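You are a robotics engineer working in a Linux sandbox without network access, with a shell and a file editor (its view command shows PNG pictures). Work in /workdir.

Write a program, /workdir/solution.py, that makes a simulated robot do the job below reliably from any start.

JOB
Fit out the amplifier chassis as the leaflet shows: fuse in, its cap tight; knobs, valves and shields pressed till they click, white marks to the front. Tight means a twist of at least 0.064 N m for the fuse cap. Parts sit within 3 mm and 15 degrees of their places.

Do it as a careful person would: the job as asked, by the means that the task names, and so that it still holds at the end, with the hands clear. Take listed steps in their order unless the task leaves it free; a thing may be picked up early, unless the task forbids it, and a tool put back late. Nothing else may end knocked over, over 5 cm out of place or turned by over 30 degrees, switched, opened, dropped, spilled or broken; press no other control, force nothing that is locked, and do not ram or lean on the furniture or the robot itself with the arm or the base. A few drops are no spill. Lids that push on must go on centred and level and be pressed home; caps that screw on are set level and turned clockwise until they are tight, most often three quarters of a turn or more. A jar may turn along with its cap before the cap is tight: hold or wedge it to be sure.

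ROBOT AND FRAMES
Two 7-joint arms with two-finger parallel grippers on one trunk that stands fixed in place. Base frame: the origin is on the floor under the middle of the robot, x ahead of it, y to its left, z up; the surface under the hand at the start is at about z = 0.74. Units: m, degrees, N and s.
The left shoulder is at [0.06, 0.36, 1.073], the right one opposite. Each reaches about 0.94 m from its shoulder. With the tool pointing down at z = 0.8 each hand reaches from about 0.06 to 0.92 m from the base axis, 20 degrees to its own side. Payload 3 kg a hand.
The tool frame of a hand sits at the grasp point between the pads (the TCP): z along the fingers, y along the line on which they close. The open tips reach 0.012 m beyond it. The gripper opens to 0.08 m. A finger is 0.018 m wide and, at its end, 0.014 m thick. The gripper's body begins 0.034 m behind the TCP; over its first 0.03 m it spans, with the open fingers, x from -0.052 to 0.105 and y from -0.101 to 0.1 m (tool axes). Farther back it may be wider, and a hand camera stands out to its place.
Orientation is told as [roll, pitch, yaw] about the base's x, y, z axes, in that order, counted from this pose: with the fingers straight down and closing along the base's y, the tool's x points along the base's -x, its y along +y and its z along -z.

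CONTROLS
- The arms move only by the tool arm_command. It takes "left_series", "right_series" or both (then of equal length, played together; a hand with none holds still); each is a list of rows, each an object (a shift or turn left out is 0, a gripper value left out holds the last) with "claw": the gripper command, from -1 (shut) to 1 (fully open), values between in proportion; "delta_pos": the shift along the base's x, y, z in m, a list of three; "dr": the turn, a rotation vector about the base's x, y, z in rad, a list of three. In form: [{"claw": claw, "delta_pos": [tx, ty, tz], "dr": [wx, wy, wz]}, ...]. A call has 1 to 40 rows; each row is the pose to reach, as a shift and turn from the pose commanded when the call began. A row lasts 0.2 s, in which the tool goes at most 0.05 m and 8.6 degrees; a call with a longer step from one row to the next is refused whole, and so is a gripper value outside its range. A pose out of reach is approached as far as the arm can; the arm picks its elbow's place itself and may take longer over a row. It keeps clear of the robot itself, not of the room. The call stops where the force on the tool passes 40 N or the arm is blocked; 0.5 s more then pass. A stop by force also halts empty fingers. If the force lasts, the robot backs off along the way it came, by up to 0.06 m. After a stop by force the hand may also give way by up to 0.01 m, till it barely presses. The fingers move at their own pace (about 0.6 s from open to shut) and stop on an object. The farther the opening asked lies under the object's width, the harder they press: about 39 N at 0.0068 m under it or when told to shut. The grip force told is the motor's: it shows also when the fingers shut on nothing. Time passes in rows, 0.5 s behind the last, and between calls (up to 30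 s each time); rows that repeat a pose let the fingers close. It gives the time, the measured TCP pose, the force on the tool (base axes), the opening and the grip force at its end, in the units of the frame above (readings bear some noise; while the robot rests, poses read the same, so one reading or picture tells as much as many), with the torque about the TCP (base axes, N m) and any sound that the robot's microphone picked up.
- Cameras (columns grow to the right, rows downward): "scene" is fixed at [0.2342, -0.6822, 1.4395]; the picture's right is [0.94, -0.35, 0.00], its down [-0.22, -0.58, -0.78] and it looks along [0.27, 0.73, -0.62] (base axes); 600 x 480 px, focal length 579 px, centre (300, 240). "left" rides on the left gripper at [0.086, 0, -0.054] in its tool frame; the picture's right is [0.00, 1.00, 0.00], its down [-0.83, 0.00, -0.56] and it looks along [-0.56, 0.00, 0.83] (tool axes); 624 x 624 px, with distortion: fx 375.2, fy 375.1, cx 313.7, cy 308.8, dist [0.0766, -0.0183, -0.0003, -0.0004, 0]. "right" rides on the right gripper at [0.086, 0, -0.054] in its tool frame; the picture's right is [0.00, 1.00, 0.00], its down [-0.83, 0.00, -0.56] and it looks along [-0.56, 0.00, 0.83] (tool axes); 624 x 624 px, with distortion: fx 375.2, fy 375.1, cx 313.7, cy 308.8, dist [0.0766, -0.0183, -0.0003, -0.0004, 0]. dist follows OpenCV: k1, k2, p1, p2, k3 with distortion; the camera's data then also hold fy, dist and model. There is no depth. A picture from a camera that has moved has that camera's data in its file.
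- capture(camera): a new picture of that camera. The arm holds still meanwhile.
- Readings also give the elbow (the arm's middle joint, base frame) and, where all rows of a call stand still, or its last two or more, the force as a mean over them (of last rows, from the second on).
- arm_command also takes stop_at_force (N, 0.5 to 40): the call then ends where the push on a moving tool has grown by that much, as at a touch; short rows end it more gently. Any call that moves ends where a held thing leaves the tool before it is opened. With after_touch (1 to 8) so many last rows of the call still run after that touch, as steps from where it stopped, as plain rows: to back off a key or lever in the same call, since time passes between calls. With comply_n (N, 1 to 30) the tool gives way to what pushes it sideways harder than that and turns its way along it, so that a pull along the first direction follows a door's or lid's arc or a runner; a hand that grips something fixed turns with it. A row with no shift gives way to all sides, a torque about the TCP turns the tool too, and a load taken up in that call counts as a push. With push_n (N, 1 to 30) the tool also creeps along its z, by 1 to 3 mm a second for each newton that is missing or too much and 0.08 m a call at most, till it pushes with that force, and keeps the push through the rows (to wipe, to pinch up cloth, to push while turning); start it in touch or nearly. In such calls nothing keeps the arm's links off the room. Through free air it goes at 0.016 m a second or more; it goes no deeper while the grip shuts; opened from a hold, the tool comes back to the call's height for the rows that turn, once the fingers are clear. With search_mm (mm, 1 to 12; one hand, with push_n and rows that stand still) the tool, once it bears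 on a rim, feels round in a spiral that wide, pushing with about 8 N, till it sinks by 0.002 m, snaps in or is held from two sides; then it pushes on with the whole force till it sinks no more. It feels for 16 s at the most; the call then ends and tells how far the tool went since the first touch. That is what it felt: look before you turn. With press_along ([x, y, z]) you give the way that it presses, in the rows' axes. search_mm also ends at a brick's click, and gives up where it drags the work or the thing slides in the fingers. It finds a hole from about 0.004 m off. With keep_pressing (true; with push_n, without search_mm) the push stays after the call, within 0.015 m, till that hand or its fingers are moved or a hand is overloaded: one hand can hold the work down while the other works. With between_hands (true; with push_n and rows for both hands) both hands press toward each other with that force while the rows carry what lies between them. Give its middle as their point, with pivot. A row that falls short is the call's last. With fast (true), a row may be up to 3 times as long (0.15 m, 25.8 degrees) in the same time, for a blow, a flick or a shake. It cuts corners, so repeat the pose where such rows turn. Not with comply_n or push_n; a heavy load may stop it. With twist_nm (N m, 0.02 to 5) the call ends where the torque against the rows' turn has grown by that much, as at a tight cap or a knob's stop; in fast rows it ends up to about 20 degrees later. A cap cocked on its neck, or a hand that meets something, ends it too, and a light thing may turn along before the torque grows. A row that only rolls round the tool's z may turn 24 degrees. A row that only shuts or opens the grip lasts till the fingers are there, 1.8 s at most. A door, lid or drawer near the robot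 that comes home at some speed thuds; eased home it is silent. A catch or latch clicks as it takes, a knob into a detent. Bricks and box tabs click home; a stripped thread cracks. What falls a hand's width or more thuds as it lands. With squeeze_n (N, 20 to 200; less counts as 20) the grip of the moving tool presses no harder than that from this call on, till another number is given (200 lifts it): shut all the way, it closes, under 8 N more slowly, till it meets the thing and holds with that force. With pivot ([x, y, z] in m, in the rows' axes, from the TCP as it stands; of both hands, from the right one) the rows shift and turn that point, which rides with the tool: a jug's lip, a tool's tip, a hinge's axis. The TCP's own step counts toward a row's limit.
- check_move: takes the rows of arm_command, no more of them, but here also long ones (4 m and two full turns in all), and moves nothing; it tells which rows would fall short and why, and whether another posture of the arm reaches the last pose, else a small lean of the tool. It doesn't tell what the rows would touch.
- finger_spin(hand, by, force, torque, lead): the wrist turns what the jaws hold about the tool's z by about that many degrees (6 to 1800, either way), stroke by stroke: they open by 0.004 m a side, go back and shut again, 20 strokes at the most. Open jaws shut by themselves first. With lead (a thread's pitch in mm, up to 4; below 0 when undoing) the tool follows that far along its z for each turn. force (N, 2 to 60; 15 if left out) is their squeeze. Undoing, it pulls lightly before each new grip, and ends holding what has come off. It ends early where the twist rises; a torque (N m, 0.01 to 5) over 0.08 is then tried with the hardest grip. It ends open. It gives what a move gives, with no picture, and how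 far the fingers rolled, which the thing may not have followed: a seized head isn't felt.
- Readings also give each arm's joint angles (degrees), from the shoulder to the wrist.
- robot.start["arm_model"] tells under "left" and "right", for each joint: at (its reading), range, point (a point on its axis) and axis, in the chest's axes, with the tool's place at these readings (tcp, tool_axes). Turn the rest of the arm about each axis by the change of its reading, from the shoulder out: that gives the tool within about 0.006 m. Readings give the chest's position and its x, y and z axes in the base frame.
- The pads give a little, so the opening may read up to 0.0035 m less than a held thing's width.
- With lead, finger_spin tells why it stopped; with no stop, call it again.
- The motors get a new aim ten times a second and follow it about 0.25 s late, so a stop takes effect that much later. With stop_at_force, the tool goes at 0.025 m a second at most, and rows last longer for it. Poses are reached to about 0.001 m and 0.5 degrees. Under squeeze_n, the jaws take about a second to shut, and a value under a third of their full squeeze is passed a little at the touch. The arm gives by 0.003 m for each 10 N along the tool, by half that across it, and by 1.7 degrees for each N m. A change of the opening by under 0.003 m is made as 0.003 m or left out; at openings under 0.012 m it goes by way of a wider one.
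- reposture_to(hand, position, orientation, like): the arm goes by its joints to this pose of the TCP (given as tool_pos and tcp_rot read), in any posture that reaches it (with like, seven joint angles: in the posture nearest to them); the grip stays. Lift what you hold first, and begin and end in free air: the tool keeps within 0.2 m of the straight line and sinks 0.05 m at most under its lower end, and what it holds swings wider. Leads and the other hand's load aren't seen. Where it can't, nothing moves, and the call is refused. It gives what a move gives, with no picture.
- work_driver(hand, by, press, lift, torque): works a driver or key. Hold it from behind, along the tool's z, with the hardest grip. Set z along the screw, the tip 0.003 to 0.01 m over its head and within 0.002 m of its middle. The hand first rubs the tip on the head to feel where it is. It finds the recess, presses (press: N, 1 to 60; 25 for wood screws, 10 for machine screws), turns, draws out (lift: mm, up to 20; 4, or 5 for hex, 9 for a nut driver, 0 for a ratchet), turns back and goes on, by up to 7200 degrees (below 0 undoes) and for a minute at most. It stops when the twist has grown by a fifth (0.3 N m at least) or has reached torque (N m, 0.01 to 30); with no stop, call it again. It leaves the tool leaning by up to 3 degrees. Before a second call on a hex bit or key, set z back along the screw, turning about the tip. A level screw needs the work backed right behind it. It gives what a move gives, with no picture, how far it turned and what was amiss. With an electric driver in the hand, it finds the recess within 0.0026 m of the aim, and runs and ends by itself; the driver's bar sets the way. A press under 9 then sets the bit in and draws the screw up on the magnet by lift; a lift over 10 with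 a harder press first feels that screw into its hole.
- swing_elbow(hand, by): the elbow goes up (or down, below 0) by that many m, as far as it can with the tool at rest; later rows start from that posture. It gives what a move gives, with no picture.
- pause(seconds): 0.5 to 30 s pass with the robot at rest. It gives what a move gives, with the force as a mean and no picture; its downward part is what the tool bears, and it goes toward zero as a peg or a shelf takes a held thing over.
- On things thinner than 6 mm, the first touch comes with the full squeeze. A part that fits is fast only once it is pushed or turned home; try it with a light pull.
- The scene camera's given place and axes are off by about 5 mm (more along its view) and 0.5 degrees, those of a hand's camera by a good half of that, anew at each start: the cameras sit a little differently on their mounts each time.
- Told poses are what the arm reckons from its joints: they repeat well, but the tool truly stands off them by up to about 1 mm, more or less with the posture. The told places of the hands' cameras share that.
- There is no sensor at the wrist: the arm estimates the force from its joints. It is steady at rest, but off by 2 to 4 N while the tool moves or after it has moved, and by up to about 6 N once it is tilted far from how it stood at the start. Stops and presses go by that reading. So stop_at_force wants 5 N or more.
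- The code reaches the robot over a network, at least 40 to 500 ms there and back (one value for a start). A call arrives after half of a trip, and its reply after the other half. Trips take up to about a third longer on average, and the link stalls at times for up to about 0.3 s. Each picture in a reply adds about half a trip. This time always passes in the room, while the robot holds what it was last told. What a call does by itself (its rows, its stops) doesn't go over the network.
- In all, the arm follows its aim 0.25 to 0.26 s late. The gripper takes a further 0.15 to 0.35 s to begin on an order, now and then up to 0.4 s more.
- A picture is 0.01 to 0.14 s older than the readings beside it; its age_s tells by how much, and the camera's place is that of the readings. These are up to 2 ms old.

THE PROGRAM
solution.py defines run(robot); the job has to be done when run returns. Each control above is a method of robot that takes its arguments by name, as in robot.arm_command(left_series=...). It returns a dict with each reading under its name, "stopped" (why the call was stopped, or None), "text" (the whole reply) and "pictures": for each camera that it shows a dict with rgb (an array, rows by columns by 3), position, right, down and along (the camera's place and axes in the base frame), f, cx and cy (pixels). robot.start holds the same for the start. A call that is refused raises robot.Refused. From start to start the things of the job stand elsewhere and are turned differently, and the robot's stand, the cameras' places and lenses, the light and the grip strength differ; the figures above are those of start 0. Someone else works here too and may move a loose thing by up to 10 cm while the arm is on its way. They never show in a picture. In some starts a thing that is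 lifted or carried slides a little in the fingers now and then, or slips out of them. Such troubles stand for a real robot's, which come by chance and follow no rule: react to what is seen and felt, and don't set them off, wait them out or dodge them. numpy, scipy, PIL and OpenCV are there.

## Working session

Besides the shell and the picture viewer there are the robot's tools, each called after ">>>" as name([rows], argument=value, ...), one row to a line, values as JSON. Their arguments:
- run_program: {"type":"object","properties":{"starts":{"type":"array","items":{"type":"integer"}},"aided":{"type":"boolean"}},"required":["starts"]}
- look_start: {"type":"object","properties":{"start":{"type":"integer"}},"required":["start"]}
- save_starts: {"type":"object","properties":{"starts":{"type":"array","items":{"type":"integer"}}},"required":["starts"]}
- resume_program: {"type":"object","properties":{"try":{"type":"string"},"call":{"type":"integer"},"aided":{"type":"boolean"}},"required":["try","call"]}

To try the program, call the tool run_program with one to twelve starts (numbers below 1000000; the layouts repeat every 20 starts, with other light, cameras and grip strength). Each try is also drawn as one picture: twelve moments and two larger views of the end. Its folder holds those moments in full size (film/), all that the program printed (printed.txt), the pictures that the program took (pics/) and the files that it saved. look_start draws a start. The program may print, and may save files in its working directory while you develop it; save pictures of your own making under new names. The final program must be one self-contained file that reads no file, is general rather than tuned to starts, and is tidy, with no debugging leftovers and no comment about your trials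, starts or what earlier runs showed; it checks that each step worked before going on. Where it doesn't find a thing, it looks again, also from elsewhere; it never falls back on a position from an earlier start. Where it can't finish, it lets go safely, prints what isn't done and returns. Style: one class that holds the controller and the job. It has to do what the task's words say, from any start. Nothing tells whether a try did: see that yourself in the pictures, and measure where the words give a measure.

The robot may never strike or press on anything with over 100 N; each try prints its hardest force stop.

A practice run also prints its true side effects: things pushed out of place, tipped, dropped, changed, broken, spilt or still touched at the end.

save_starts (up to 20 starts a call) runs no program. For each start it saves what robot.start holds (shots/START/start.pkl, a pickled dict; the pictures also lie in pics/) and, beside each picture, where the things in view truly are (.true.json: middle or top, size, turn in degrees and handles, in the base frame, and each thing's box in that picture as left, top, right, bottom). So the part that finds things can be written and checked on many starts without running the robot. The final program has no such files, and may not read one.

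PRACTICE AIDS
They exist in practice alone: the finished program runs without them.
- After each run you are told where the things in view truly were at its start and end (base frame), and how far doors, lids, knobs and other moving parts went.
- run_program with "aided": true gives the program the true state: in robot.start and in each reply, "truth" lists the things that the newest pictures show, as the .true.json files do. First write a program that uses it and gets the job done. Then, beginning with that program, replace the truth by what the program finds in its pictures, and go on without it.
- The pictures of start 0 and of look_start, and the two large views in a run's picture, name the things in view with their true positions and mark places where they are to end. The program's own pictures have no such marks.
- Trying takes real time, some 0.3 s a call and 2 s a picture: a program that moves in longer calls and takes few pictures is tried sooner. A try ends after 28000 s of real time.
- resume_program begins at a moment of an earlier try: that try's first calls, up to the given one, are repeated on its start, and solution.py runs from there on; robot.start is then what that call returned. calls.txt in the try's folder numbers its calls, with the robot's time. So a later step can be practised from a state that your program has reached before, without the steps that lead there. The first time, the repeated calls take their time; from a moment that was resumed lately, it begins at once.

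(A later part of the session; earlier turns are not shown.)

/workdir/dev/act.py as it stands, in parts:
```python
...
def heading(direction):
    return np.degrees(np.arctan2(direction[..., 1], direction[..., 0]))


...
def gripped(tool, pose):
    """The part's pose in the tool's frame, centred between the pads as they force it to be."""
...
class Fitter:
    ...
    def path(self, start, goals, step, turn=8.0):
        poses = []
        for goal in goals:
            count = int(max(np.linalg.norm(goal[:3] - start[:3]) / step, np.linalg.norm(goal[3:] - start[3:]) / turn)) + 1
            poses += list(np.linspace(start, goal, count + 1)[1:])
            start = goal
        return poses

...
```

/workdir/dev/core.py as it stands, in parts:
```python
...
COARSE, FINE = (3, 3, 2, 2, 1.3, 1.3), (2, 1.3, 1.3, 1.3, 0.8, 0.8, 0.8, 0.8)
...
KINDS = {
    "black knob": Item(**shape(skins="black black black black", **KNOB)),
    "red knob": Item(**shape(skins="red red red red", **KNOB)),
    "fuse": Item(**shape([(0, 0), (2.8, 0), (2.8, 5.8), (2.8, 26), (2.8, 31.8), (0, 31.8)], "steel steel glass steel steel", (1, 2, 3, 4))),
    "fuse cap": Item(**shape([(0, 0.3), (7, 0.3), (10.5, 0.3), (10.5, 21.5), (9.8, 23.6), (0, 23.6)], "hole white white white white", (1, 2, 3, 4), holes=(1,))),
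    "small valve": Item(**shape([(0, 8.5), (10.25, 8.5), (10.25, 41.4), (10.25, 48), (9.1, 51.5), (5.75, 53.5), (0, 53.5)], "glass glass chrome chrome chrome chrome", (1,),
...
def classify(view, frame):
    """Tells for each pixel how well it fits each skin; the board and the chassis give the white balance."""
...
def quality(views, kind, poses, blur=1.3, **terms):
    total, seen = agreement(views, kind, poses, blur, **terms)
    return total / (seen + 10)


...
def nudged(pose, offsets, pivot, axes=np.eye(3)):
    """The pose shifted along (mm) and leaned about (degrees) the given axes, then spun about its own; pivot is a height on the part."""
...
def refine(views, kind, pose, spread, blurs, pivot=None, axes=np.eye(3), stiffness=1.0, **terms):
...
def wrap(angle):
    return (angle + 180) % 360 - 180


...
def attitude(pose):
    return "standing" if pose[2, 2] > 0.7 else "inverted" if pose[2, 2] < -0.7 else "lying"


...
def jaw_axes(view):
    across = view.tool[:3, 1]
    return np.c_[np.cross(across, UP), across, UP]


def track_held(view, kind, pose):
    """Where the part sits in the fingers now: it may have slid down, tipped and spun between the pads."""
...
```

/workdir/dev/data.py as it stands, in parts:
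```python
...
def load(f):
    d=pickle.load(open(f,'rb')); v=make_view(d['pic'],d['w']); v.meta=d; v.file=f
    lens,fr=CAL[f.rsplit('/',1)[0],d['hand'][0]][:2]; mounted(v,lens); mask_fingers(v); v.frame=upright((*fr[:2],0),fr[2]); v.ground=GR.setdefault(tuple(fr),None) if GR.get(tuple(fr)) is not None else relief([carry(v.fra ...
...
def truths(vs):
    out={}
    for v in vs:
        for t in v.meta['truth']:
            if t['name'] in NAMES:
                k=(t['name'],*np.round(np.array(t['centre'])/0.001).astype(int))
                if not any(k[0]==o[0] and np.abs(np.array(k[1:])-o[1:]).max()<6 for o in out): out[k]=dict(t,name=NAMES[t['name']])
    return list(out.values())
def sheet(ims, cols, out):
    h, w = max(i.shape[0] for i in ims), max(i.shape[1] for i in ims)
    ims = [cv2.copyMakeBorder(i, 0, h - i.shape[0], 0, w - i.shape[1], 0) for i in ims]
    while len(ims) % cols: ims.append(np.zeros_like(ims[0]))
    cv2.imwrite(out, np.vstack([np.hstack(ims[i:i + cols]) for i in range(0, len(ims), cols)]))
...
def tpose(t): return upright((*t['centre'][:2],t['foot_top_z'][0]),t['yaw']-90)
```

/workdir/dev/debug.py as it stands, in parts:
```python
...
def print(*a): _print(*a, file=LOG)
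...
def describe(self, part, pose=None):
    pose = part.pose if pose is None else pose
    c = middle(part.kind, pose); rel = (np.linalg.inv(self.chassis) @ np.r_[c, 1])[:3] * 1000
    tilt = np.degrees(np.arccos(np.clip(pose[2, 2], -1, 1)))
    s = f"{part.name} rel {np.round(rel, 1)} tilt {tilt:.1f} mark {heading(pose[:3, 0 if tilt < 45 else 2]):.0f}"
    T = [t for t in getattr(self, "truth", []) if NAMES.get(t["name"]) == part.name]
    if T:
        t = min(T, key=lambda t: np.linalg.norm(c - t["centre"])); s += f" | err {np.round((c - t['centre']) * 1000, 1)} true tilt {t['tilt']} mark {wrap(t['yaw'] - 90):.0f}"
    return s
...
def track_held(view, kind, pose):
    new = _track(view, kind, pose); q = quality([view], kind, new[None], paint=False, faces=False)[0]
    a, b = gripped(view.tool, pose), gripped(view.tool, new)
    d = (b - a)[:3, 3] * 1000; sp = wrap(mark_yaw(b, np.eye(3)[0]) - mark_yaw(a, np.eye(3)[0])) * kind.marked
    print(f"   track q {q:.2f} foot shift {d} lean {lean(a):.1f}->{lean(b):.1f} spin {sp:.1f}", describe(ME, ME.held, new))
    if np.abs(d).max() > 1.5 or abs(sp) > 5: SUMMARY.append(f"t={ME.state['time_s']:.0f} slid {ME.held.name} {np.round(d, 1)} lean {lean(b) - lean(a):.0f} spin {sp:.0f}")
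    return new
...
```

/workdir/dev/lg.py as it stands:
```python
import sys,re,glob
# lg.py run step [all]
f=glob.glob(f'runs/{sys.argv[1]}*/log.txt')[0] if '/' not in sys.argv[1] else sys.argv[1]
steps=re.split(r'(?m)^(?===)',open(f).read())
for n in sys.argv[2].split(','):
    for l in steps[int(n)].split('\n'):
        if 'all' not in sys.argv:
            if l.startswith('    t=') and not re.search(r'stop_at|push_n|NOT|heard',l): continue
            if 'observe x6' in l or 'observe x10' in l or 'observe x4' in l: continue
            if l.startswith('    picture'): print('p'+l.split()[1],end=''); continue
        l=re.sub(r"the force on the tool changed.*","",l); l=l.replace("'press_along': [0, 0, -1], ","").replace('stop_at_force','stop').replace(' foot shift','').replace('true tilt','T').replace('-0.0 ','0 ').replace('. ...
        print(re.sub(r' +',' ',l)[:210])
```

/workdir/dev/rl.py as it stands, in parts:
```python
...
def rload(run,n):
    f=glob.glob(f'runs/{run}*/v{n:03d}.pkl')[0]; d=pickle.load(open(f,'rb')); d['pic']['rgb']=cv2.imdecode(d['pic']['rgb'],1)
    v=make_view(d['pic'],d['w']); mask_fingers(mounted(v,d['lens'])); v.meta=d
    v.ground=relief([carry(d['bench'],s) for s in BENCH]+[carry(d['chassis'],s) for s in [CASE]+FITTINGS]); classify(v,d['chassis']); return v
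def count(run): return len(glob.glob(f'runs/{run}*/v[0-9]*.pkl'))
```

```bash
cd /workdir; cat dev/slides.py dev/rl.py dev/v.py dev/h1.py; grep -h "track q" runs/024*/log.txt | cut -c1-170 | awk '{print}' | grep -i "valve\|rect" | sed -e 's/foot shift//; s/true tilt/T/; s/  */ /g'
```

```text
import re,sys,glob
import numpy as np
for f in sys.argv[1:]:
    cur=None; print(f)
    for l in open(f+'/printed.txt'):
        if l.startswith('=='): cur=l.strip()[:22]; ref=None
        m=re.match(r'\s+in hand (\w+): \[(.*)\] spin (\S+) tilt (\S+)',l)
        if m:
            v=np.r_[[float(x) for x in m[2].split()],float(m[3]),float(m[4])]
            if m[1]=='shut': ref=v; prev=v; continue
            d=v-prev; d[3]=(d[3]+180)%360-180
            if np.abs(d[:3]).max()>2.2 or abs(d[3])>2.5 or abs(d[4])>2.5: print('   ',cur,m[1],np.round(d,1))
            prev=v
import sys,glob,pickle; sys.path.insert(0,'dev')
from core import *
from data import draw, sheet, NAMES
def rload(run,n):
    f=glob.glob(f'runs/{run}*/v{n:03d}.pkl')[0]; d=pickle.load(open(f,'rb')); d['pic']['rgb']=cv2.imdecode(d['pic']['rgb'],1)
    v=make_view(d['pic'],d['w']); mask_fingers(mounted(v,d['lens'])); v.meta=d
    v.ground=relief([carry(d['bench'],s) for s in BENCH]+[carry(d['chassis'],s) for s in [CASE]+FITTINGS]); classify(v,d['chassis']); return v
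def count(run): return len(glob.glob(f'runs/{run}*/v[0-9]*.pkl'))
from rl import *
# v.py RUN n,n,... [cols] : pictures with the known parts drawn
run=sys.argv[1]; ims=[]
for n in map(int,sys.argv[2].split(',')):
    v=rload(run,n); d=v.meta; im=((v.rgb/255.)**0.8*255*(0.6+0.4*v.free[...,None])).astype(np.uint8).copy()
    L=[(d['held'],v.tool@d['grip'])] if d['grip'] is not None else d['loose']
    for name,pose in L:
        p,t,w,sg=edge_probes(KINDS[name],pose[None],v.eye,True)
        for q,ww in zip(project(v,p[0]),w[0]):
            if ww>1e-4 and np.abs(q).max()<2000: cv2.circle(im,tuple(q.astype(int)),1,(0,255,0),-1)
    im=im[::-1,::-1,::-1].copy(); cv2.putText(im,str(n),(5,20),0,0.7,(0,255,255),2); ims.append(im)
sc=float(sys.argv[4]) if len(sys.argv)>4 else 0.75
sheet([cv2.resize(i,None,fx=sc,fy=sc,interpolation=cv2.INTER_AREA) for i in ims],int(sys.argv[3]) if len(sys.argv)>3 else 3,'/tmp/v.png')
from data import *
from collections import defaultdict
cv2.setNumThreads(1)
SEQ=['black knob']*3+['red knob','fuse','fuse cap']+['small valve']*3+['shield']*3+['rectifier']+['power valve']*2
rng=np.random.default_rng(1); R=defaultdict(list)
def near(v,name):
    T=[t for t in truths([v]) if t['name']==name]
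    return min(T,key=lambda t:np.linalg.norm(np.array(t['centre'][:2])-v.meta['pose'][:2])) if T else None
def head(P): return np.degrees(np.arctan2(P[1,0],P[0,0]))
def rel(v,P,s):
    G=np.linalg.inv(v.tool)@P; c=G[:3,3]+G[:3,2]*s
    return np.r_[c*1000,np.degrees(np.arctan2(G[0,2],-G[2,2])),np.degrees(np.arctan2(G[1,0],G[0,0]))],G
for r in sorted(glob.glob('runs/012*')):
    for n,name in enumerate(SEQ):
        if (n>5)!=int(sys.argv[1]) or not glob.glob(f'{r}/{n:02d}f.pkl') or (r[-3:]=='104' and n in(9,10,11,14)): continue
        a,c,d,f=[load(f'{r}/{n:02d}{t}.pkl') for t in 'acdf']; k=KINDS[name]
        for v in (a,c,d,f): classify(v,v.frame)
        t=near(a,name); T=tpose(t); P=nudged(T,np.r_[rng.normal(0,1.5,2),0,0,0,0,rng.uniform(-180,180)],0)[0]
        P=refine([a],k,P,(2,2,.3,.3,.3,0,0),(3,3,2,2,1.3,1.3),paint=False); m=0
        if k.marked: P=find_mark([a],k,P)
        P=refine([a],k,P,(.7,.7,.3,.3,.3,0,3),FINE,faces=False)
        s,w=agreement([a],k,P[None],1.3)
        ea=np.r_[(P-T)[:2,3]*1000,wrap(head(P)-head(T))*k.marked,m,s[0]/w[0]]
        grip=c.meta['pose'][2]-T[2,3]
        Pc=refine([c],k,P,(1,1,.2,.5,.5,0,3),FINE,grip,faces=False)
        gc,G=rel(c,Pc,grip); s,w=agreement([c],k,Pc[None],1.3); qc=s[0]/w[0]
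        b=sc=0; Pd,q=track_held(d,k,d.tool@G); gd,_=rel(d,Pd,grip)
        if not k.marked: gd[4]=gc[4]=0
        dd=gd-gc; dd[4]=wrap(dd[4])
        R[name].append(np.r_[ea,gc[:4],qc,dd,q])
        if b or np.abs(dd[:3]).max()>1 or abs(ea[2])>7: print(r[-3:],n,name,'a',ea,'d',dd,round(q,2),b,sc)
for k,v in R.items(): print(f'{k:12s} med',np.median(v,0),'\n             sd ',np.std(v,0),'min',np.min(v,0)[[3,4,9,15]])
 track q 0.76 [ 0. 0. -0.] lean 0.1->0.1 spin 0.1 small valve rel [ -6.5 0.4 850.3] tilt 0.4 mark 180 | err [ 1.4 -1.5 -0.7] T 1 mark 179
 track q 0.80 [-0.04 -0. -0. ] lean 0.3->0.3 spin 1.7 small valve rel [ -5.9 54.9 850.6] tilt 0.5 mark 178 | err [ 1.4 -1. -0.4] T 0 mark -180
 track q 0.76 [-0.3 0. -0. ] lean 0.3->0.3 spin -0.6 small valve rel [ -6.1 112.2 850.2] tilt 0.4 mark -179 | err [ 1.3 -0.8 -0.8] T 0 mark 179
 track q 0.58 [ 0.03 -0. 0. ] lean 0.1->0.1 spin 12.0 rectifier rel [ 47.3 -53.1 869.2] tilt 0.5 mark 168 | err [-1.1 0.3 -0.8] T 0 mark -180
 track q 0.48 [-0.14 0. -0. ] lean 0.1->0.1 spin -1.0 rectifier rel [ 46.7 -52.9 869.1] tilt 0.5 mark -179 | err [-1.2 0.6 -0.9] T 0 mark -168
 track q 0.56 [-0.1 -0. -0. ] lean 0.4->0.4 spin 0.9 rectifier rel [ 48.8 -53.6 869.3] tilt 0.7 mark 179 | err [-0.2 -1.6 1.3] T 1 mark -175
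 track q 0.95 [ 0.13 0. -0. ] lean -0.2->-0.2 spin 1.9 power valve rel [ 46.6 57.7 876.9] tilt 0.4 mark 178 | err [ 1.9 -0.9 -1.1] T 0 mark 179
 track q 0.92 [ 0.07 -0. -0. ] lean -0.2->-0.2 spin 0.4 power valve rel [ 47.2 57.3 876.9] tilt 0.4 mark 179 | err [ 2. -1.5 -0.1] T 0 mark -180
 track q 0.67 [-24.19 -0. -2.2 ] lean -0.2->15.4 spin 6.1 power valve rel [-151.1 -0.2 819.9] tilt 15.7 mark 134 | err [10.8 -0.9 -0.1] T 0 ma
 track q 0.93 [ 0.12 0. -0. ] lean -0.0->-0.0 spin -2.3 small valve rel [ -6. 0. 850.3] tilt 0.4 mark -178 | err [ 0.2 -1.1 -0.7] T 1 mark -1
 track q 0.83 [-0.12 -0. 0. ] lean -0.0->-0.0 spin -5.0 small valve rel [ -6.2 54.9 849.5] tilt 0.5 mark -175 | err [ 0.4 -0.8 -0.5] T 2 mark -1
 track q 1.01 [ 0.05 0. -0. ] lean -0.3->-0.3 spin -0.6 small valve rel [ -6.6 110.2 850.8] tilt 0.5 mark -180 | err [ 0.3 -0.7 -0.2] T 0 mark -1
 track q 0.71 [ 1.31 0. -1.09] lean -0.4->-0.8 spin -2.5 rectifier rel [ 46.9 -52.1 870.5] tilt 0.5 mark -177 | err [-0.3 0.1 0.5] T 0 mark 179
 track q 1.07 [-0.19 0. -0. ] lean 0.1->0.1 spin -2.0 power valve rel [ 47.8 57.6 877.8] tilt 0.4 mark -178 | err [ 1.1 -0.4 -0.2] T 1 mark -178
 track q 0.99 [ 4.59 -0. -0.76] lean 0.2->-2.3 spin 3.2 power valve rel [ 45.2 1.2 878.3] tilt 2.7 mark 177 | err [-0.5 -1.3 0.3] T 1 mark -180
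 track q 0.91 [ 0.51 -0. -0.02] lean -2.3->-2.3 spin 0.5 power valve rel [ 47. 2.7 876.9] tilt 0.6 mark 180 | err [-0.6 -2.1 -0.1] T 2 mark -177
```

```bash
cd /workdir; python dev/lg.py 024_start160 13 | grep -v "^ t=" | cut -c1-160 | head -30; python dev/lg.py 024_start176 15 | grep  "track" | cut -c1-100;  python dev/v.py 024_start160 87,88,100,101 2 0.9
```

```text
== rectifier (0.048, -0.052)
 plan 2.7s rectifier rel [-125.5 -227.9 792. ] tilt 0 mark 151 | err [-0. -0.4 -0. ] T 0 mark 145 right cost 0.7 standing final True [465 -158.4 821.5 | 0 0 40.
p81 observe x1 q 0.68 rectifier rel [-126.5 -228.9 792. ] tilt 0 mark 141 | err [-1.1 -1.5 -0. ] T 0 mark 145
p82 observe x1 q 0.59 rectifier rel [-126.6 -227.3 792. ] tilt 0 mark 149 | err [-1.1 0.1 -0. ] T 0 mark 145
 observe x2 q 0.62 rectifier rel [-126.2 -228.1 792. ] tilt 0 mark 144 | err [-0.7 -0.6 0. ] T 0 mark 145
p83 took lens 0.15 lean 0.1 rectifier rel [-125.5 -228.4 792. ] tilt 0.5 mark 144 | err [-1.1 0.1 -1. ] T 0 mark 144
p84 track q 0.58 [ 0.03 -0. 0. ] lean 0.1->0.1 spin 12 rectifier rel [ 47.3 -53.1 869.2] tilt 0.5 mark 168 | err [-1.1 0.3 -0.8] T 0 mark -180
 ticks 6 shift [-1.52 0.09] yaw -0.03 
p85 track q 0.48 [-0.14 0. -0. ] lean 0.1->0.1 spin -1 rectifier rel [ 46.7 -52.9 869.1] tilt 0.5 mark -179 | err [-1.2 0.6 -0.9] T 0 mark -168
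 ticks 5 shift [ 0.05 -0.29] yaw -0.16 
 entered True foot 806.1
p86 ticks 6 shift [ 0. -0.05] yaw -0.10 
 seated False q 0.55 dz 1.1 rectifier rel [ 48. -52. 846.6] tilt 0 mark -169 | err [-1. -0.9 0.6] T 0 mark -169
 plan 1.2s rectifier rel [ 48. -52. 846.6] tilt 0 mark -169 | err [-1. -0.9 0.6] T 0 mark -169 right cost 0.9 standing final True [637 17.1 876.1 | 0 0 80.0] ->
p87 observe x1 q 0.68 rectifier rel [ 48.3 -53.1 846.6] tilt 0 mark -174 | err [-0.7 -2.1 0.6] T 0 mark -169
p88 observe x1 q 0.56 rectifier rel [ 48.5 -52.5 846.6] tilt 0 mark -174 | err [-0.5 -1.4 0.6] T 0 mark -169
 observe x2 q 0.62 rectifier rel [ 48.5 -52.5 846.6] tilt 0 mark -174 | err [-0.5 -1.4 0.6] T 0 mark -169
p89 took lens 0.01 lean 0.4 rectifier rel [ 48.4 -52.7 847. ] tilt 0.5 mark -173 | err [-0.6 -1.7 1. ] T 1 mark -169
p90 track q 0.56 [-0.1 -0. -0. ] lean 0.4->0.4 spin 0.9 rectifier rel [ 48.8 -53.6 869.3] tilt 0.7 mark 179 | err [-0.2 -1.6 1.3] T 1 mark -175
 ticks 6 shift [0.18 0.21] yaw -0.04 
 entered True foot 805.5
p91 ticks 6 shift [-0.02 0.05] yaw -0.03 
 seated True q 0.52 dz 0.1 rectifier rel [ 48. -52. 845.6] tilt 0 mark -180 | err [-0.7 -0.6 -0.4] T 0 mark -174

p98 track q 0.99 [ 4.59 -0. -0.76] lean 0.2->-2.3 spin 3.2 power valve rel [ 45.2 1.2 878.3] tilt 2.
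p99 track q 0.91 [ 0.51 -0. -0.02] lean -2.3->-2.3 spin 0.5 power valve rel [ 47. 2.7 876.9] tilt 0.
```

View /tmp/v.png

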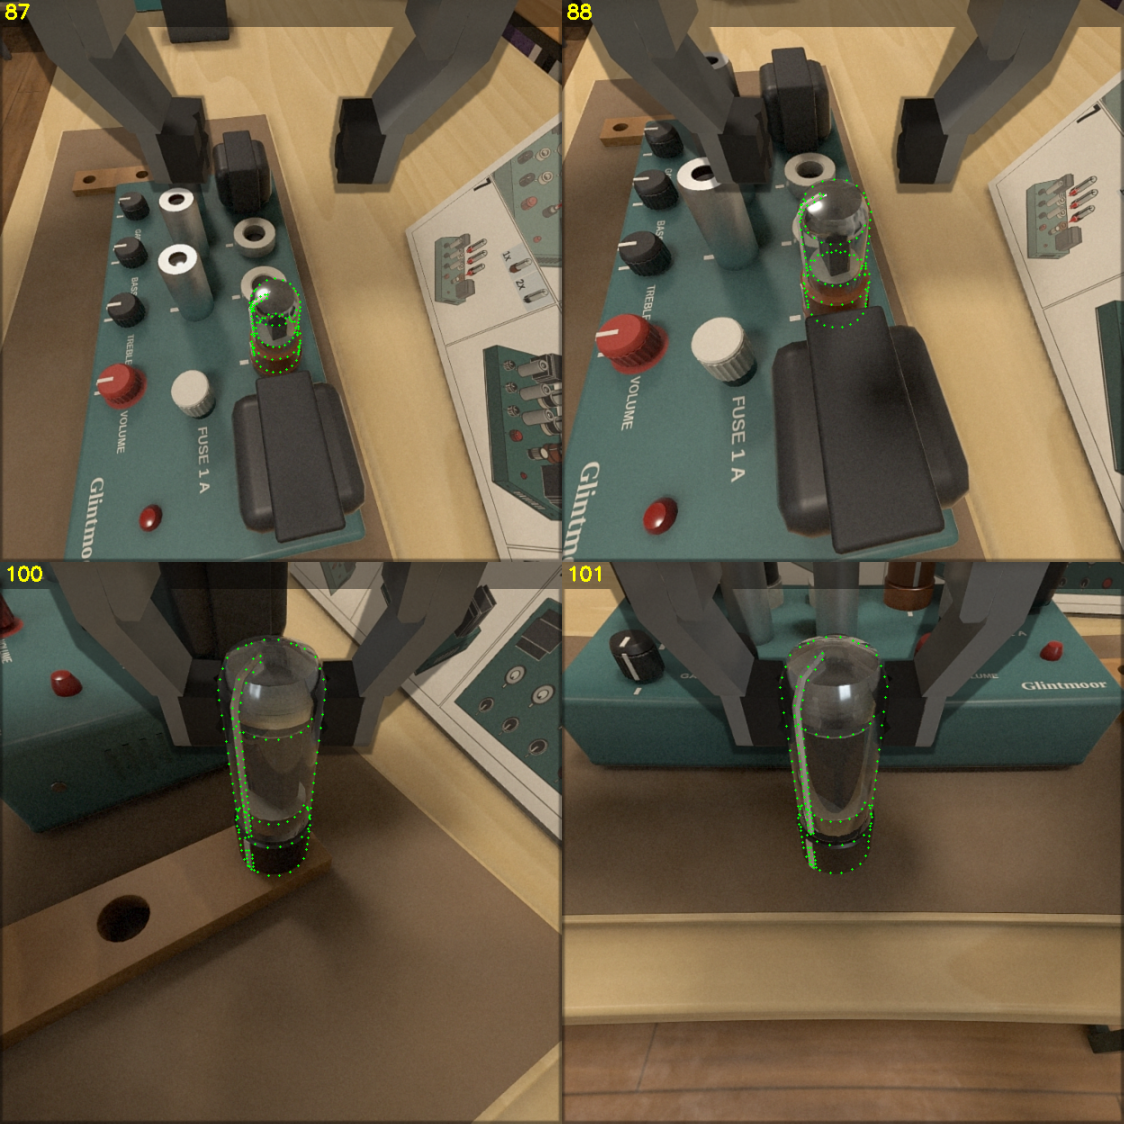

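```bash
cd /workdir; cat > dev/v6.py <<'EOF'
from rl import *
# v6.py RUN:n ... : enlarged crops round the held part, without and with the overlay
ims=[]
for a in sys.argv[1:]:
    run,n=a.split(':'); v=rload(run,int(n)); d=v.meta; im=((v.rgb/255.)**0.7*255).astype(np.uint8)
    im=cv2.resize(im,None,fx=2,fy=2,interpolation=cv2.INTER_CUBIC)
    ims.append(im[500:1140,460:800][::-1,::-1,::-1].copy()); cv2.putText(ims[-1],n,(5,20),0,0.7,(0,255,255),2)
sheet(ims,4,'/tmp/v.png')
EOF
python dev/v6.py 024_start160:83 024_start160:84 024_start160:85 024_start160:90 024_start176:97 024_start176:98 024_start176:99 024_start160:101; python dev/lg.py 024_start176 13 | grep -v "^ t=" | cut -c1-160 | head -30
```

```text
== rectifier (0.048, -0.052)
 plan 3.9s rectifier rel [-125.2 -227. 792. ] tilt 0 mark 149 | err [0.2 0.5 0. ] T 0 mark 145 right cost 0.7 standing final True [365.2 -308.5 821.5 | 0 0 40.0
p81 observe x1 q 0.77 rectifier rel [-125.5 -228. 792. ] tilt 0 mark 136 | err [-0.1 -0.5 -0. ] T 0 mark 145
p82 observe x1 q 0.65 rectifier rel [-125.1 -226.9 792. ] tilt 0 mark 144 | err [ 0.3 0.7 -0. ] T 0 mark 145
 observe x2 q 0.68 rectifier rel [-125.5 -227.9 792. ] tilt 0 mark 137 | err [-0.1 -0.3 -0. ] T 0 mark 145
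 plan 1.1s rectifier rel [-125.5 -227.9 792. ] tilt 0 mark 137 | err [-0.1 -0.3 -0. ] T 0 mark 145 right cost 0.6 standing final True [364.9 -309.3 821.5 | 0 0 
p83 observe x1 q 0.78 rectifier rel [-125.8 -227.1 792. ] tilt 0 mark 143 | err [-0.4 0.4 0. ] T 0 mark 145
p84 observe x1 q 0.65 rectifier rel [-125.9 -227.7 792. ] tilt 0 mark 143 | err [-0.5 -0.2 0. ] T 0 mark 145
 observe x2 q 0.69 rectifier rel [-125.5 -227.3 792. ] tilt 0 mark 145 | err [-0.1 0.2 -0. ] T 0 mark 145
 plan 1.2s rectifier rel [-125.5 -227.3 792. ] tilt 0 mark 145 | err [-0.1 0.2 -0. ] T 0 mark 145 right cost 0.6 standing final True [364.9 -308.8 821.5 | 0 0 3
p85 observe x1 q 0.78 rectifier rel [-124.9 -228. 792. ] tilt 0 mark 138 | err [ 0.5 -0.5 -0. ] T 0 mark 145
p86 observe x1 q 0.67 rectifier rel [-125.7 -226.6 792. ] tilt 0 mark 148 | err [-0.3 0.9 0. ] T 0 mark 145
 observe x2 q 0.73 rectifier rel [-125.7 -226.8 792. ] tilt 0 mark 147 | err [-0.3 0.7 -0. ] T 0 mark 145
p87 took lens -0.44 lean -0.4 rectifier rel [-125.1 -226. 792.1] tilt 0.4 mark 146 | err [ 1.3 0.5 -0.9] T 1 mark 144
p88 track q 0.71 [ 1.31 0. -1.09] lean -0.4->-0.8 spin -2.5 rectifier rel [ 46.9 -52.1 870.5] tilt 0.5 mark -177 | err [-0.3 0.1 0.5] T 0 mark 179
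 ticks 7 shift [-0.5 0.19] yaw -0.10 
 entered True foot 804.4
p89 ticks 7 shift [0.03 0.53] yaw 0.02 
 seated True q 0.41 dz 0.5 rectifier rel [ 48. -52. 846.] tilt 0 mark 179 | err [ 0.4 0. -0. ] T 0 mark 176
```

View /tmp/v.png

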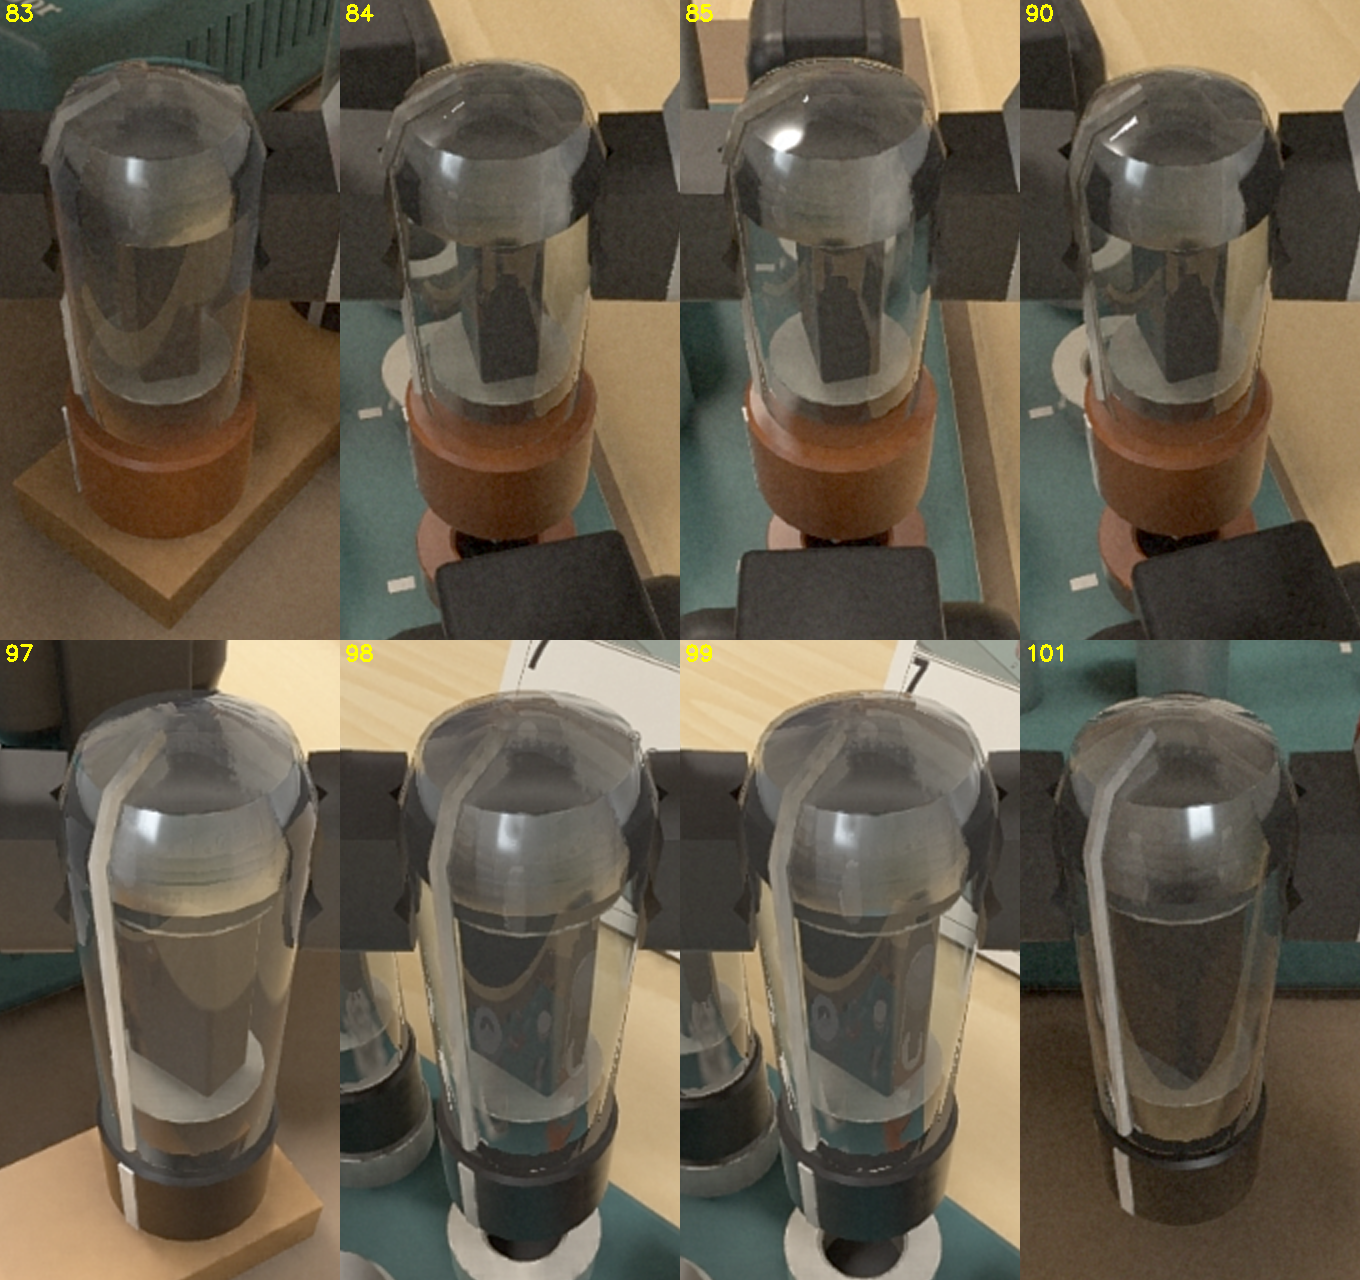

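```bash
cd /workdir; python dev/slides.py runs/012* 2>&1 | cut -c1-150; grep -n "in hand" dev/aided1.py | cut -c1-300; grep -n -B8 "in hand" dev/aided1.py | head -30 | cut -c1-200; cat dev/data.py; ls runs/012_start101 | head -20 | tr '\n' ' '; for r in runs/01[4-9]* runs/02[0-4]*; do echo -n "$r $(ls $r/v*.pkl 2>/dev/null | wc -l); "; done
```

```text
runs/012_start101
    == 0 black knob [-0.05 pushed [ 1.  -0.4 -4.9  0.   0. ]
    == 1 black knob [-0.05 searched [ 1.   0.7 -3.  -6.  -1. ]
    == 2 black knob [-0.05 searched [-0.5 -0.5 -2.3 -1.   0. ]
    == 3 red knob [-0.055  pushed [ 0.4  0.1 -5.8  0.   2. ]
    == 9 shield [-0.006  0 pushed [ 1.  -0.1 -2.9  0.   0. ]
    == 10 shield [-0.006   pushed [ 0.3 -0.3 -3.   0.   0. ]
runs/012_start102
    == 9 shield [-0.006  0 pushed [ 1.6 -0.1 -2.5  0.   0. ]
    == 10 shield [-0.006   pushed [ 1.2  0.1 -2.5  0.   0. ]
runs/012_start103
    == 9 shield [-0.006  0 pushed [ 1.   0.5 -3.   0.   0. ]
    == 10 shield [-0.006   pushed [ 0.8  0.  -2.4  0.   0. ]
    == 11 shield [-0.006   pushed [ 1.5  0.5 -2.7  0.   0. ]
runs/012_start104
    == 1 black knob [-0.05 pushed [ 1.1 -0.2 -4.7 -1.   0. ]
    == 2 black knob [-0.05 pushed [ 1.2  0.3 -4.7  0.   0. ]
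    == 3 red knob [-0.055  hover [ -0.4   0.    0.2 -24.    0. ]
    == 3 red knob [-0.055  pushed [ 1.4 -0.3 -3.6  5.   0. ]
    == 9 shield [-0.006  0 over [125.2 299.3   0.6   0.    0. ]
    == 9 shield [-0.006  0 hover [ -0.1   0.6 -50.3   0.    0. ]
    == 10 shield [-0.006   over [ 194.2  145.2  -70.5 -130.     0. ]
    == 10 shield [-0.006   hover [-17.    0.6 -48.1   0.    0. ]
    == 12 rectifier [ 0.04 over [ 0.2  0.4 -0.5  7.   0. ]
    == 14 power valve [0.0 over [ 174.3 -154.4   -1.6   20.     0. ]
    == 14 power valve [0.0 hover [-209.7  196.6   27.1  -20.    -1. ]
runs/012_start109
    == 9 shield [-0.006  0 pushed [ 1.3  0.6 -2.9  0.   0. ]
runs/012_start116
    == 9 shield [-0.006  0 lifted [-0.1 -1.3 -0.7 -9.   0. ]
    == 13 power valve [0.0 lifted [ 0.2 -1.   7.1  1.   1. ]
227:        print(f"   in hand {tag}: {np.round(rel * 1000, 1)} spin {wrap(t['yaw'] - m[5]):.0f} tilt {t['tilt']} foot {t['foot_top_z'][0]}")
219-        self.track(r)
220-        if name:
221-            pickle.dump(dict(pic=r["pictures"][hand], pose=self.measured(hand), truth=r.get("truth"), w=self.state[hand + "_gripper_width"], hand=hand), open(name + ".pkl", "wb"))
222-
223-    def inhand(self, hand, part, tag):
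224-        m = self.measured(hand)
225-        t = part.t
226-        rel = (t["centre"] - m[:3]) @ axes(m[3:])
227:        print(f"   in hand {tag}: {np.round(rel * 1000, 1)} spin {wrap(t['yaw'] - m[5]):.0f} tilt {t['tilt']} foot {t['foot_top_z'][0]}")
import sys,glob,pickle; sys.path.insert(0,'dev')
from see import *
np.set_printoptions(precision=2,suppress=True,linewidth=170)
NAMES={'black pointer knob':'black knob','red pointer knob':'red knob','long fuse':'fuse','fuse cap':'fuse cap','small valve':'small valve','valve shield':'shield','rectifier valve':'rectifier','power valve':'power valve'}
CAL={**{(r,h[0]):v for (r,h),v in pickle.load(open('dev/cal.pkl','rb')).items()},**pickle.load(open('dev/cal13.pkl','rb'))}
def load(f):
    d=pickle.load(open(f,'rb')); v=make_view(d['pic'],d['w']); v.meta=d; v.file=f
    lens,fr=CAL[f.rsplit('/',1)[0],d['hand'][0]][:2]; mounted(v,lens); mask_fingers(v); v.frame=upright((*fr[:2],0),fr[2]); v.ground=GR.setdefault(tuple(fr),None) if GR.get(tuple(fr)) is not None else relief([carry(v.frame,s) for s in BENCH+[CASE]+FITTINGS]); GR[tuple(fr)]=v.ground; return v
GR={}
def truths(vs):
    out={}
    for v in vs:
        for t in v.meta['truth']:
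            if t['name'] in NAMES:
                k=(t['name'],*np.round(np.array(t['centre'])/0.001).astype(int))
                if not any(k[0]==o[0] and np.abs(np.array(k[1:])-o[1:]).max()<6 for o in out): out[k]=dict(t,name=NAMES[t['name']])
    return list(out.values())
def sheet(ims, cols, out):
    h, w = max(i.shape[0] for i in ims), max(i.shape[1] for i in ims)
    ims = [cv2.copyMakeBorder(i, 0, h - i.shape[0], 0, w - i.shape[1], 0) for i in ims]
    while len(ims) % cols: ims.append(np.zeros_like(ims[0]))
    cv2.imwrite(out, np.vstack([np.hstack(ims[i:i + cols]) for i in range(0, len(ims), cols)]))
def draw(view, kind, pose, scale=3, size=None, text=''):
    p,t,w,sg=edge_probes(kind,pose[None],view.eye,True); px=project(view,p[0])
    c = (px.min(0) + px.max(0)) / 2
    if size is None: size = np.minimum(px.max(0) - px.min(0) + 24,400).astype(int)
    o = (c - np.array(size) / 2)
    M = np.array([[scale, 0, -o[0] * scale], [0, scale, -o[1] * scale]], np.float32)
    im = cv2.warpAffine((view.rgb / 255.) ** 0.7 * 255 * (0.6 + 0.4 * view.free[..., None]), M, (int(size[0] * scale), int(size[1] * scale)), flags=cv2.INTER_CUBIC).clip(0, 255).astype(np.uint8)
    for p, ww, s in zip(px, w[0], sg[0]):
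        if ww > 1e-4: cv2.circle(im, tuple(((p - o) * scale * 16).astype(int)), 16, (255, 0, 255) if s else (0, 255, 0), -1, cv2.LINE_AA, 4)
    im=im[::-1, ::-1, ::-1].copy(); cv2.putText(im,text,(3,12),0,0.4,(0,255,255),1); return im
def tpose(t): return upright((*t['centre'][:2],t['foot_top_z'][0]),t['yaw']-90)
00a.pkl 00c.pkl 00d.pkl 00f.pkl 01a.pkl 01c.pkl 01d.pkl 01f.pkl 02a.pkl 02c.pkl 02d.pkl 02f.pkl 03a.pkl 03c.pkl 03d.pkl 03f.pkl 04a.pkl 04c.pkl 04d.pkl 04f.pkl runs/014_start144 99; runs/015_start144 0; runs/016_start144 0; runs/017_start144 0; runs/018_start144 0; runs/019_start144 0; runs/020_start144 0; runs/021_start144 0; runs/022_start144 0; runs/023_start144 0; runs/024_start160 142; runs/024_start176 101; 
```

```bash
cd /workdir; python - <<'EOF'
import glob,pickle,sys
sys.path.insert(0,'dev')
for r in ('014_start144','024_start160'):
    d=pickle.load(open(sorted(glob.glob(f'runs/{r}/v*.pkl'))[20],'rb')); print(r,d.keys(), type(d['pic']['rgb']), d['pic']['rgb'].shape)
EOF
cat > dev/mkheld.py <<'EOF'
from rl import *
import data
# builds dev/held.pkl: (tag, name, picture data, prior grip) for in-hand checks without real slip
out=[]
for run in sys.argv[1:]:
    prev=None; ref=None
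    for n in range(count(run)):
        d=pickle.load(open(glob.glob(f'runs/{run}*/v{n:03d}.pkl')[0],'rb'))
        if d['grip'] is None: prev=None; continue
        if prev is None: prev=1; ref=None; continue
        if ref is None: ref=d['grip']
        out.append((run,n,d['held'],ref))
pickle.dump(out,open('dev/held.pkl','wb')); from collections import Counter; print(Counter(o[2] for o in out))
EOF
python dev/mkheld.py 024_start160 024_start176
```

```text
014_start144 dict_keys(['pic', 'hand', 'w', 'lens', 'chassis', 'bench', 'truth', 'grip', 'held', 'loose', 'fitted']) <class 'numpy.ndarray'> (460131,)
024_start160 dict_keys(['pic', 'hand', 'w', 'lens', 'chassis', 'bench', 'truth', 'grip', 'held', 'loose', 'fitted']) <class 'numpy.ndarray'> (432331,)
Counter({'shield': 8, 'black knob': 7, 'fuse cap': 6, 'small valve': 6, 'power valve': 6, 'rectifier': 4, 'fuse': 3, 'red knob': 2})
```

```bash
cd /workdir; cat > dev/mkheld.py <<'EOF'
from rl import *
import data
# builds dev/held.pkl: (tag, name, picture data, prior grip) for in-hand checks without real slip
out=[]
for run in sys.argv[1:]:
    prev=None; ref=None
    for n in range(count(run)):
        d=pickle.load(open(glob.glob(f'runs/{run}*/v{n:03d}.pkl')[0],'rb'))
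        if d['grip'] is None: prev=None; continue
        if prev is None: prev=1; ref=None; continue
        if ref is None: ref=d['grip']
        out.append((run,n,d['held'],ref))
SEQ=['black knob']*3+['red knob','fuse','fuse cap']+['small valve']*3+['shield']*3+['rectifier']+['power valve']*2
for r in sorted(glob.glob('runs/012*')):
    for n,name in enumerate(SEQ):
        if not glob.glob(f'{r}/{n:02d}f.pkl') or (r[-3:]=='104' and n in(3,9,10,11,12,14)) or (r[-3:]=='116' and n in (9,13)): continue
        a,c=[data.load(f'{r}/{n:02d}{t}.pkl') for t in 'ac']; k=KINDS[name]; classify(c,c.frame)
        t=min([t for t in data.truths([a]) if t['name']==name],key=lambda t:np.linalg.norm(np.array(t['centre'][:2])-a.meta['pose'][:2]))
        if t['tilt']>20: continue
        T=data.tpose(t); G=gripped(c.tool,T); pivot=(c.tool[:3,3]-T[:3,3])@T[:3,2]
        P=refine([c],k,c.tool@G,(1,1,0,0,0,0,3),FINE,pivot,jaw_axes(c),faces=False); P=refine([c],k,P,(.5,.5,0,0,0,0,2),FINE,pivot,jaw_axes(c),faces=False)
        out.append((f'{r}/{n:02d}d.pkl',None,name,np.linalg.inv(c.tool)@P))
pickle.dump(out,open('dev/held.pkl','wb')); from collections import Counter; print(Counter(o[2] for o in out))
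EOF
python dev/mkheld.py 024_start160 024_start176 014_start144
cat > dev/h1.py <<'EOF'
from rl import *
import data, core, importlib
from collections import defaultdict
from multiprocessing import Pool
cv2.setNumThreads(1)
# h1.py FILE : tracker test; FILE defines track_held
if len(sys.argv)>1 and sys.argv[1]!='-': exec(open(sys.argv[1]).read(), vars(core))
CASES=['none','slide','spin','lean','both']
def one(i):
    run,n,name,G=SET[i]; k=KINDS[name]; rng=np.random.default_rng(i)
    if n is None: v=data.load(run); classify(v,v.frame)
    else: v=rload(run,n)
    T=v.tool@G; pivot=(v.tool[:3,3]-T[:3,3])@T[:3,2]; res=[]
    if attitude(T)!='standing': return []
    for case in CASES:
        o=np.zeros(7); sg=rng.choice([-1,1],2)
        if case in('slide','both'): o[2]=rng.uniform(3,min(12,1000*pivot-3) if k.length>0.04 else 7)
        if case in('spin','both'): o[6]=sg[0]*rng.uniform(8,30)*k.marked
        if case=='lean': o[4]=sg[1]*rng.uniform(4,12)
        P=core.track_held(v,k,nudged(T,o,pivot,jaw_axes(v))[0])
        e=((P-T)[:3,3]@jaw_axes(v))*1000; sp=wrap(heading(P[:3,0])-heading(T[:3,0]))*k.marked; ln=np.degrees(np.arccos(min(P[:3,2]@T[:3,2],1)))
        res.append((i,name,case,o,np.r_[e,ln,sp]))
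    return res
SET=pickle.load(open('dev/held.pkl','rb'))
if len(sys.argv)>2: CASES=sys.argv[2].split(',')
R=[r for rs in Pool(2).map(one,range(len(SET))) for r in rs]
bad=lambda e: abs(e[0])>1.3 or abs(e[2])>2 or e[3]>3 or abs(e[4])>7
print(' '*12,*[f'{c:>8s}' for c in CASES])
for name in KINDS:
    print(f'{name:12s}',*[f"{sum(bad(r[4]) for r in R if r[1]==name and r[2]==c):4d}/{sum(1 for r in R if r[1]==name and r[2]==c):<3d}" for c in CASES], 'rms none', np.sqrt(np.mean([r[4]**2 for r in R if r[1]==name and r[2]==CASES[0]],0)))
for r in R:
    if r[2]==CASES[0] and bad(r[4]): print(r[0],SET[r[0]][:2],r[1],r[4])
pickle.dump(R,open('/tmp/h1.pkl','wb'))
EOF
time python dev/h1.py -
```

```text
Counter({'black knob': 28, 'small valve': 27, 'shield': 18, 'power valve': 18, 'rectifier': 11, 'fuse cap': 10, 'fuse': 9, 'red knob': 8})
                 none    slide     spin     lean     both
black knob      0/28     4/28     0/28     2/28     2/28  rms none [0.16 0.15 0.   0.52 1.03]
red knob        0/8      1/8      0/8      0/8      1/8   rms none [0.07 0.22 0.   0.52 0.51]
fuse            0/9      4/9      0/9      2/9      4/9   rms none [0.19 0.64 0.   0.52 0.  ]
fuse cap        0/9      2/9      0/9      1/9      2/9   rms none [0.1  0.06 0.12 0.53 0.  ]
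small valve     1/27    11/27     1/27    10/27    10/27  rms none [0.69 0.22 0.05 1.43 1.56]
shield          0/18     0/18     0/18     2/18     1/18  rms none [0.1  0.09 0.   0.52 0.  ]
rectifier       3/11     3/11     4/11     3/11     2/11  rms none [0.41 0.3  0.33 0.54 5.22]
power valve     4/18    10/18     4/18     9/18     7/18  rms none [6.82 0.52 2.14 4.45 3.87]
17 ('024_start160', 84) rectifier [ -0.03  -0.06  -0.     0.52 -11.96]
18 ('024_start160', 85) rectifier [ 0.1   0.19  0.    0.52 -9.98]
22 ('024_start160', 101) power valve [24.18 -0.48  2.34 15.6  -7.26]
38 ('024_start176', 88) rectifier [-1.31  0.21  1.08  0.66  2.54]
40 ('024_start176', 98) power valve [-4.59 -0.61  0.79  2.52 -3.21]
41 ('024_start176', 99) power valve [-15.24  -0.43  -8.72  10.17   1.04]
49 ('014_start144', 63) small valve [-3.48 -0.07  0.27  6.96  0.62]
117 ('runs/012_start109/14d.pkl', None) power valve [-0.12 -0.85 -0.    0.52 -8.91]
real	0m55.985s
user	1m44.080s
sys	0m2.551s
```

```bash
cd /workdir; cat > dev/h2.py <<'EOF'
from rl import *
import data, core
from multiprocessing import Pool
cv2.setNumThreads(1)
VAR=[(1.3,False,False),(1.3,True,False),(1.3,True,True),(0.8,True,False),(0.8,True,True),(2,True,True)]
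def one(i):
    run,n,name,G=SET[i]; k=KINDS[name]
    if n is None: v=data.load(run); classify(v,v.frame)
    else: v=rload(run,n)
    T=v.tool@G; pivot=(v.tool[:3,3]-T[:3,3])@T[:3,2]; out=[]
    if attitude(T)!='standing': return None
    T=refine([v],k,T,(.3,.3,0,0,0,0,1),FINE,pivot,jaw_axes(v),faces=False)
    for col,xs,near,far in ((2,np.arange(-14,14.1,0.5),1,2.5),(4,np.arange(-20,20.1,0.5),1.5,4)):
        o=np.zeros((len(xs),7)); o[:,col]=xs; P=nudged(T,o,pivot,jaw_axes(v))
        for blur,paint,faces in VAR:
            q=quality([v],k,P,blur,paint=paint,faces=faces); out.append(q[np.abs(xs)<=near].max()-q[np.abs(xs)>=far].max())
    return name,out
SET=pickle.load(open('dev/held.pkl','rb'))
R=[r for r in Pool(2).map(one,range(len(SET))) if r]
print(VAR)
for name in KINDS:
    a=np.array([r[1] for r in R if r[0]==name]); print(f'{name:12s} med',np.median(a,0),'\n             min',a.min(0))
EOF
time python dev/h2.py
```

```text
[(1.3, False, False), (1.3, True, False), (1.3, True, True), (0.8, True, False), (0.8, True, True), (2, True, True)]
black knob   med [0.63 1.14 0.77 1.17 0.78 0.68 0.22 0.18 0.13 0.3  0.19 0.06] 
             min [0.18 0.61 0.49 0.71 0.49 0.37 0.07 0.1  0.07 0.21 0.14 0.03]
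red knob     med [0.65 1.01 0.55 1.06 0.58 0.47 0.21 0.18 0.12 0.3  0.18 0.06] 
             min [0.41 0.85 0.15 0.95 0.21 0.06 0.16 0.14 0.06 0.23 0.13 0.02]
fuse         med [0.17 0.17 0.06 0.22 0.08 0.03 0.15 0.15 0.11 0.15 0.12 0.04] 
             min [-0.12 -0.12 -0.05 -0.06 -0.08 -0.07 -0.01 -0.01 -0.04  0.03 -0.02 -0.08]
fuse cap     med [1.04 1.04 0.18 1.21 0.26 0.12 0.31 0.31 0.12 0.72 0.27 0.  ] 
             min [ 0.01  0.01  0.01  0.1   0.05 -0.05 -0.02 -0.02 -0.04 -0.01 -0.03 -0.06]
small valve  med [0.44 0.39 0.28 0.46 0.33 0.22 0.21 0.16 0.1  0.24 0.14 0.05] 
             min [ 0.22  0.1   0.06  0.11  0.06  0.06  0.05  0.06 -0.    0.06  0.04 -0.04]
shield       med [0.61 0.61 0.4  0.69 0.43 0.36 0.36 0.36 0.15 0.51 0.2  0.1 ] 
             min [0.36 0.36 0.11 0.4  0.12 0.1  0.18 0.18 0.08 0.26 0.12 0.03]
rectifier    med [0.27 0.27 0.17 0.32 0.18 0.15 0.09 0.18 0.09 0.21 0.12 0.03] 
             min [ 0.16  0.15  0.12  0.16  0.12  0.09  0.03  0.07  0.05  0.16  0.09 -0.02]
power valve  med [0.25 0.26 0.18 0.28 0.18 0.12 0.12 0.23 0.14 0.24 0.15 0.1 ] 
             min [ 0.13  0.12  0.08  0.12  0.11  0.07 -0.06  0.13  0.07  0.04  0.03  0.04]
real	0m12.847s
user	0m21.793s
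sys	0m2.327s
```

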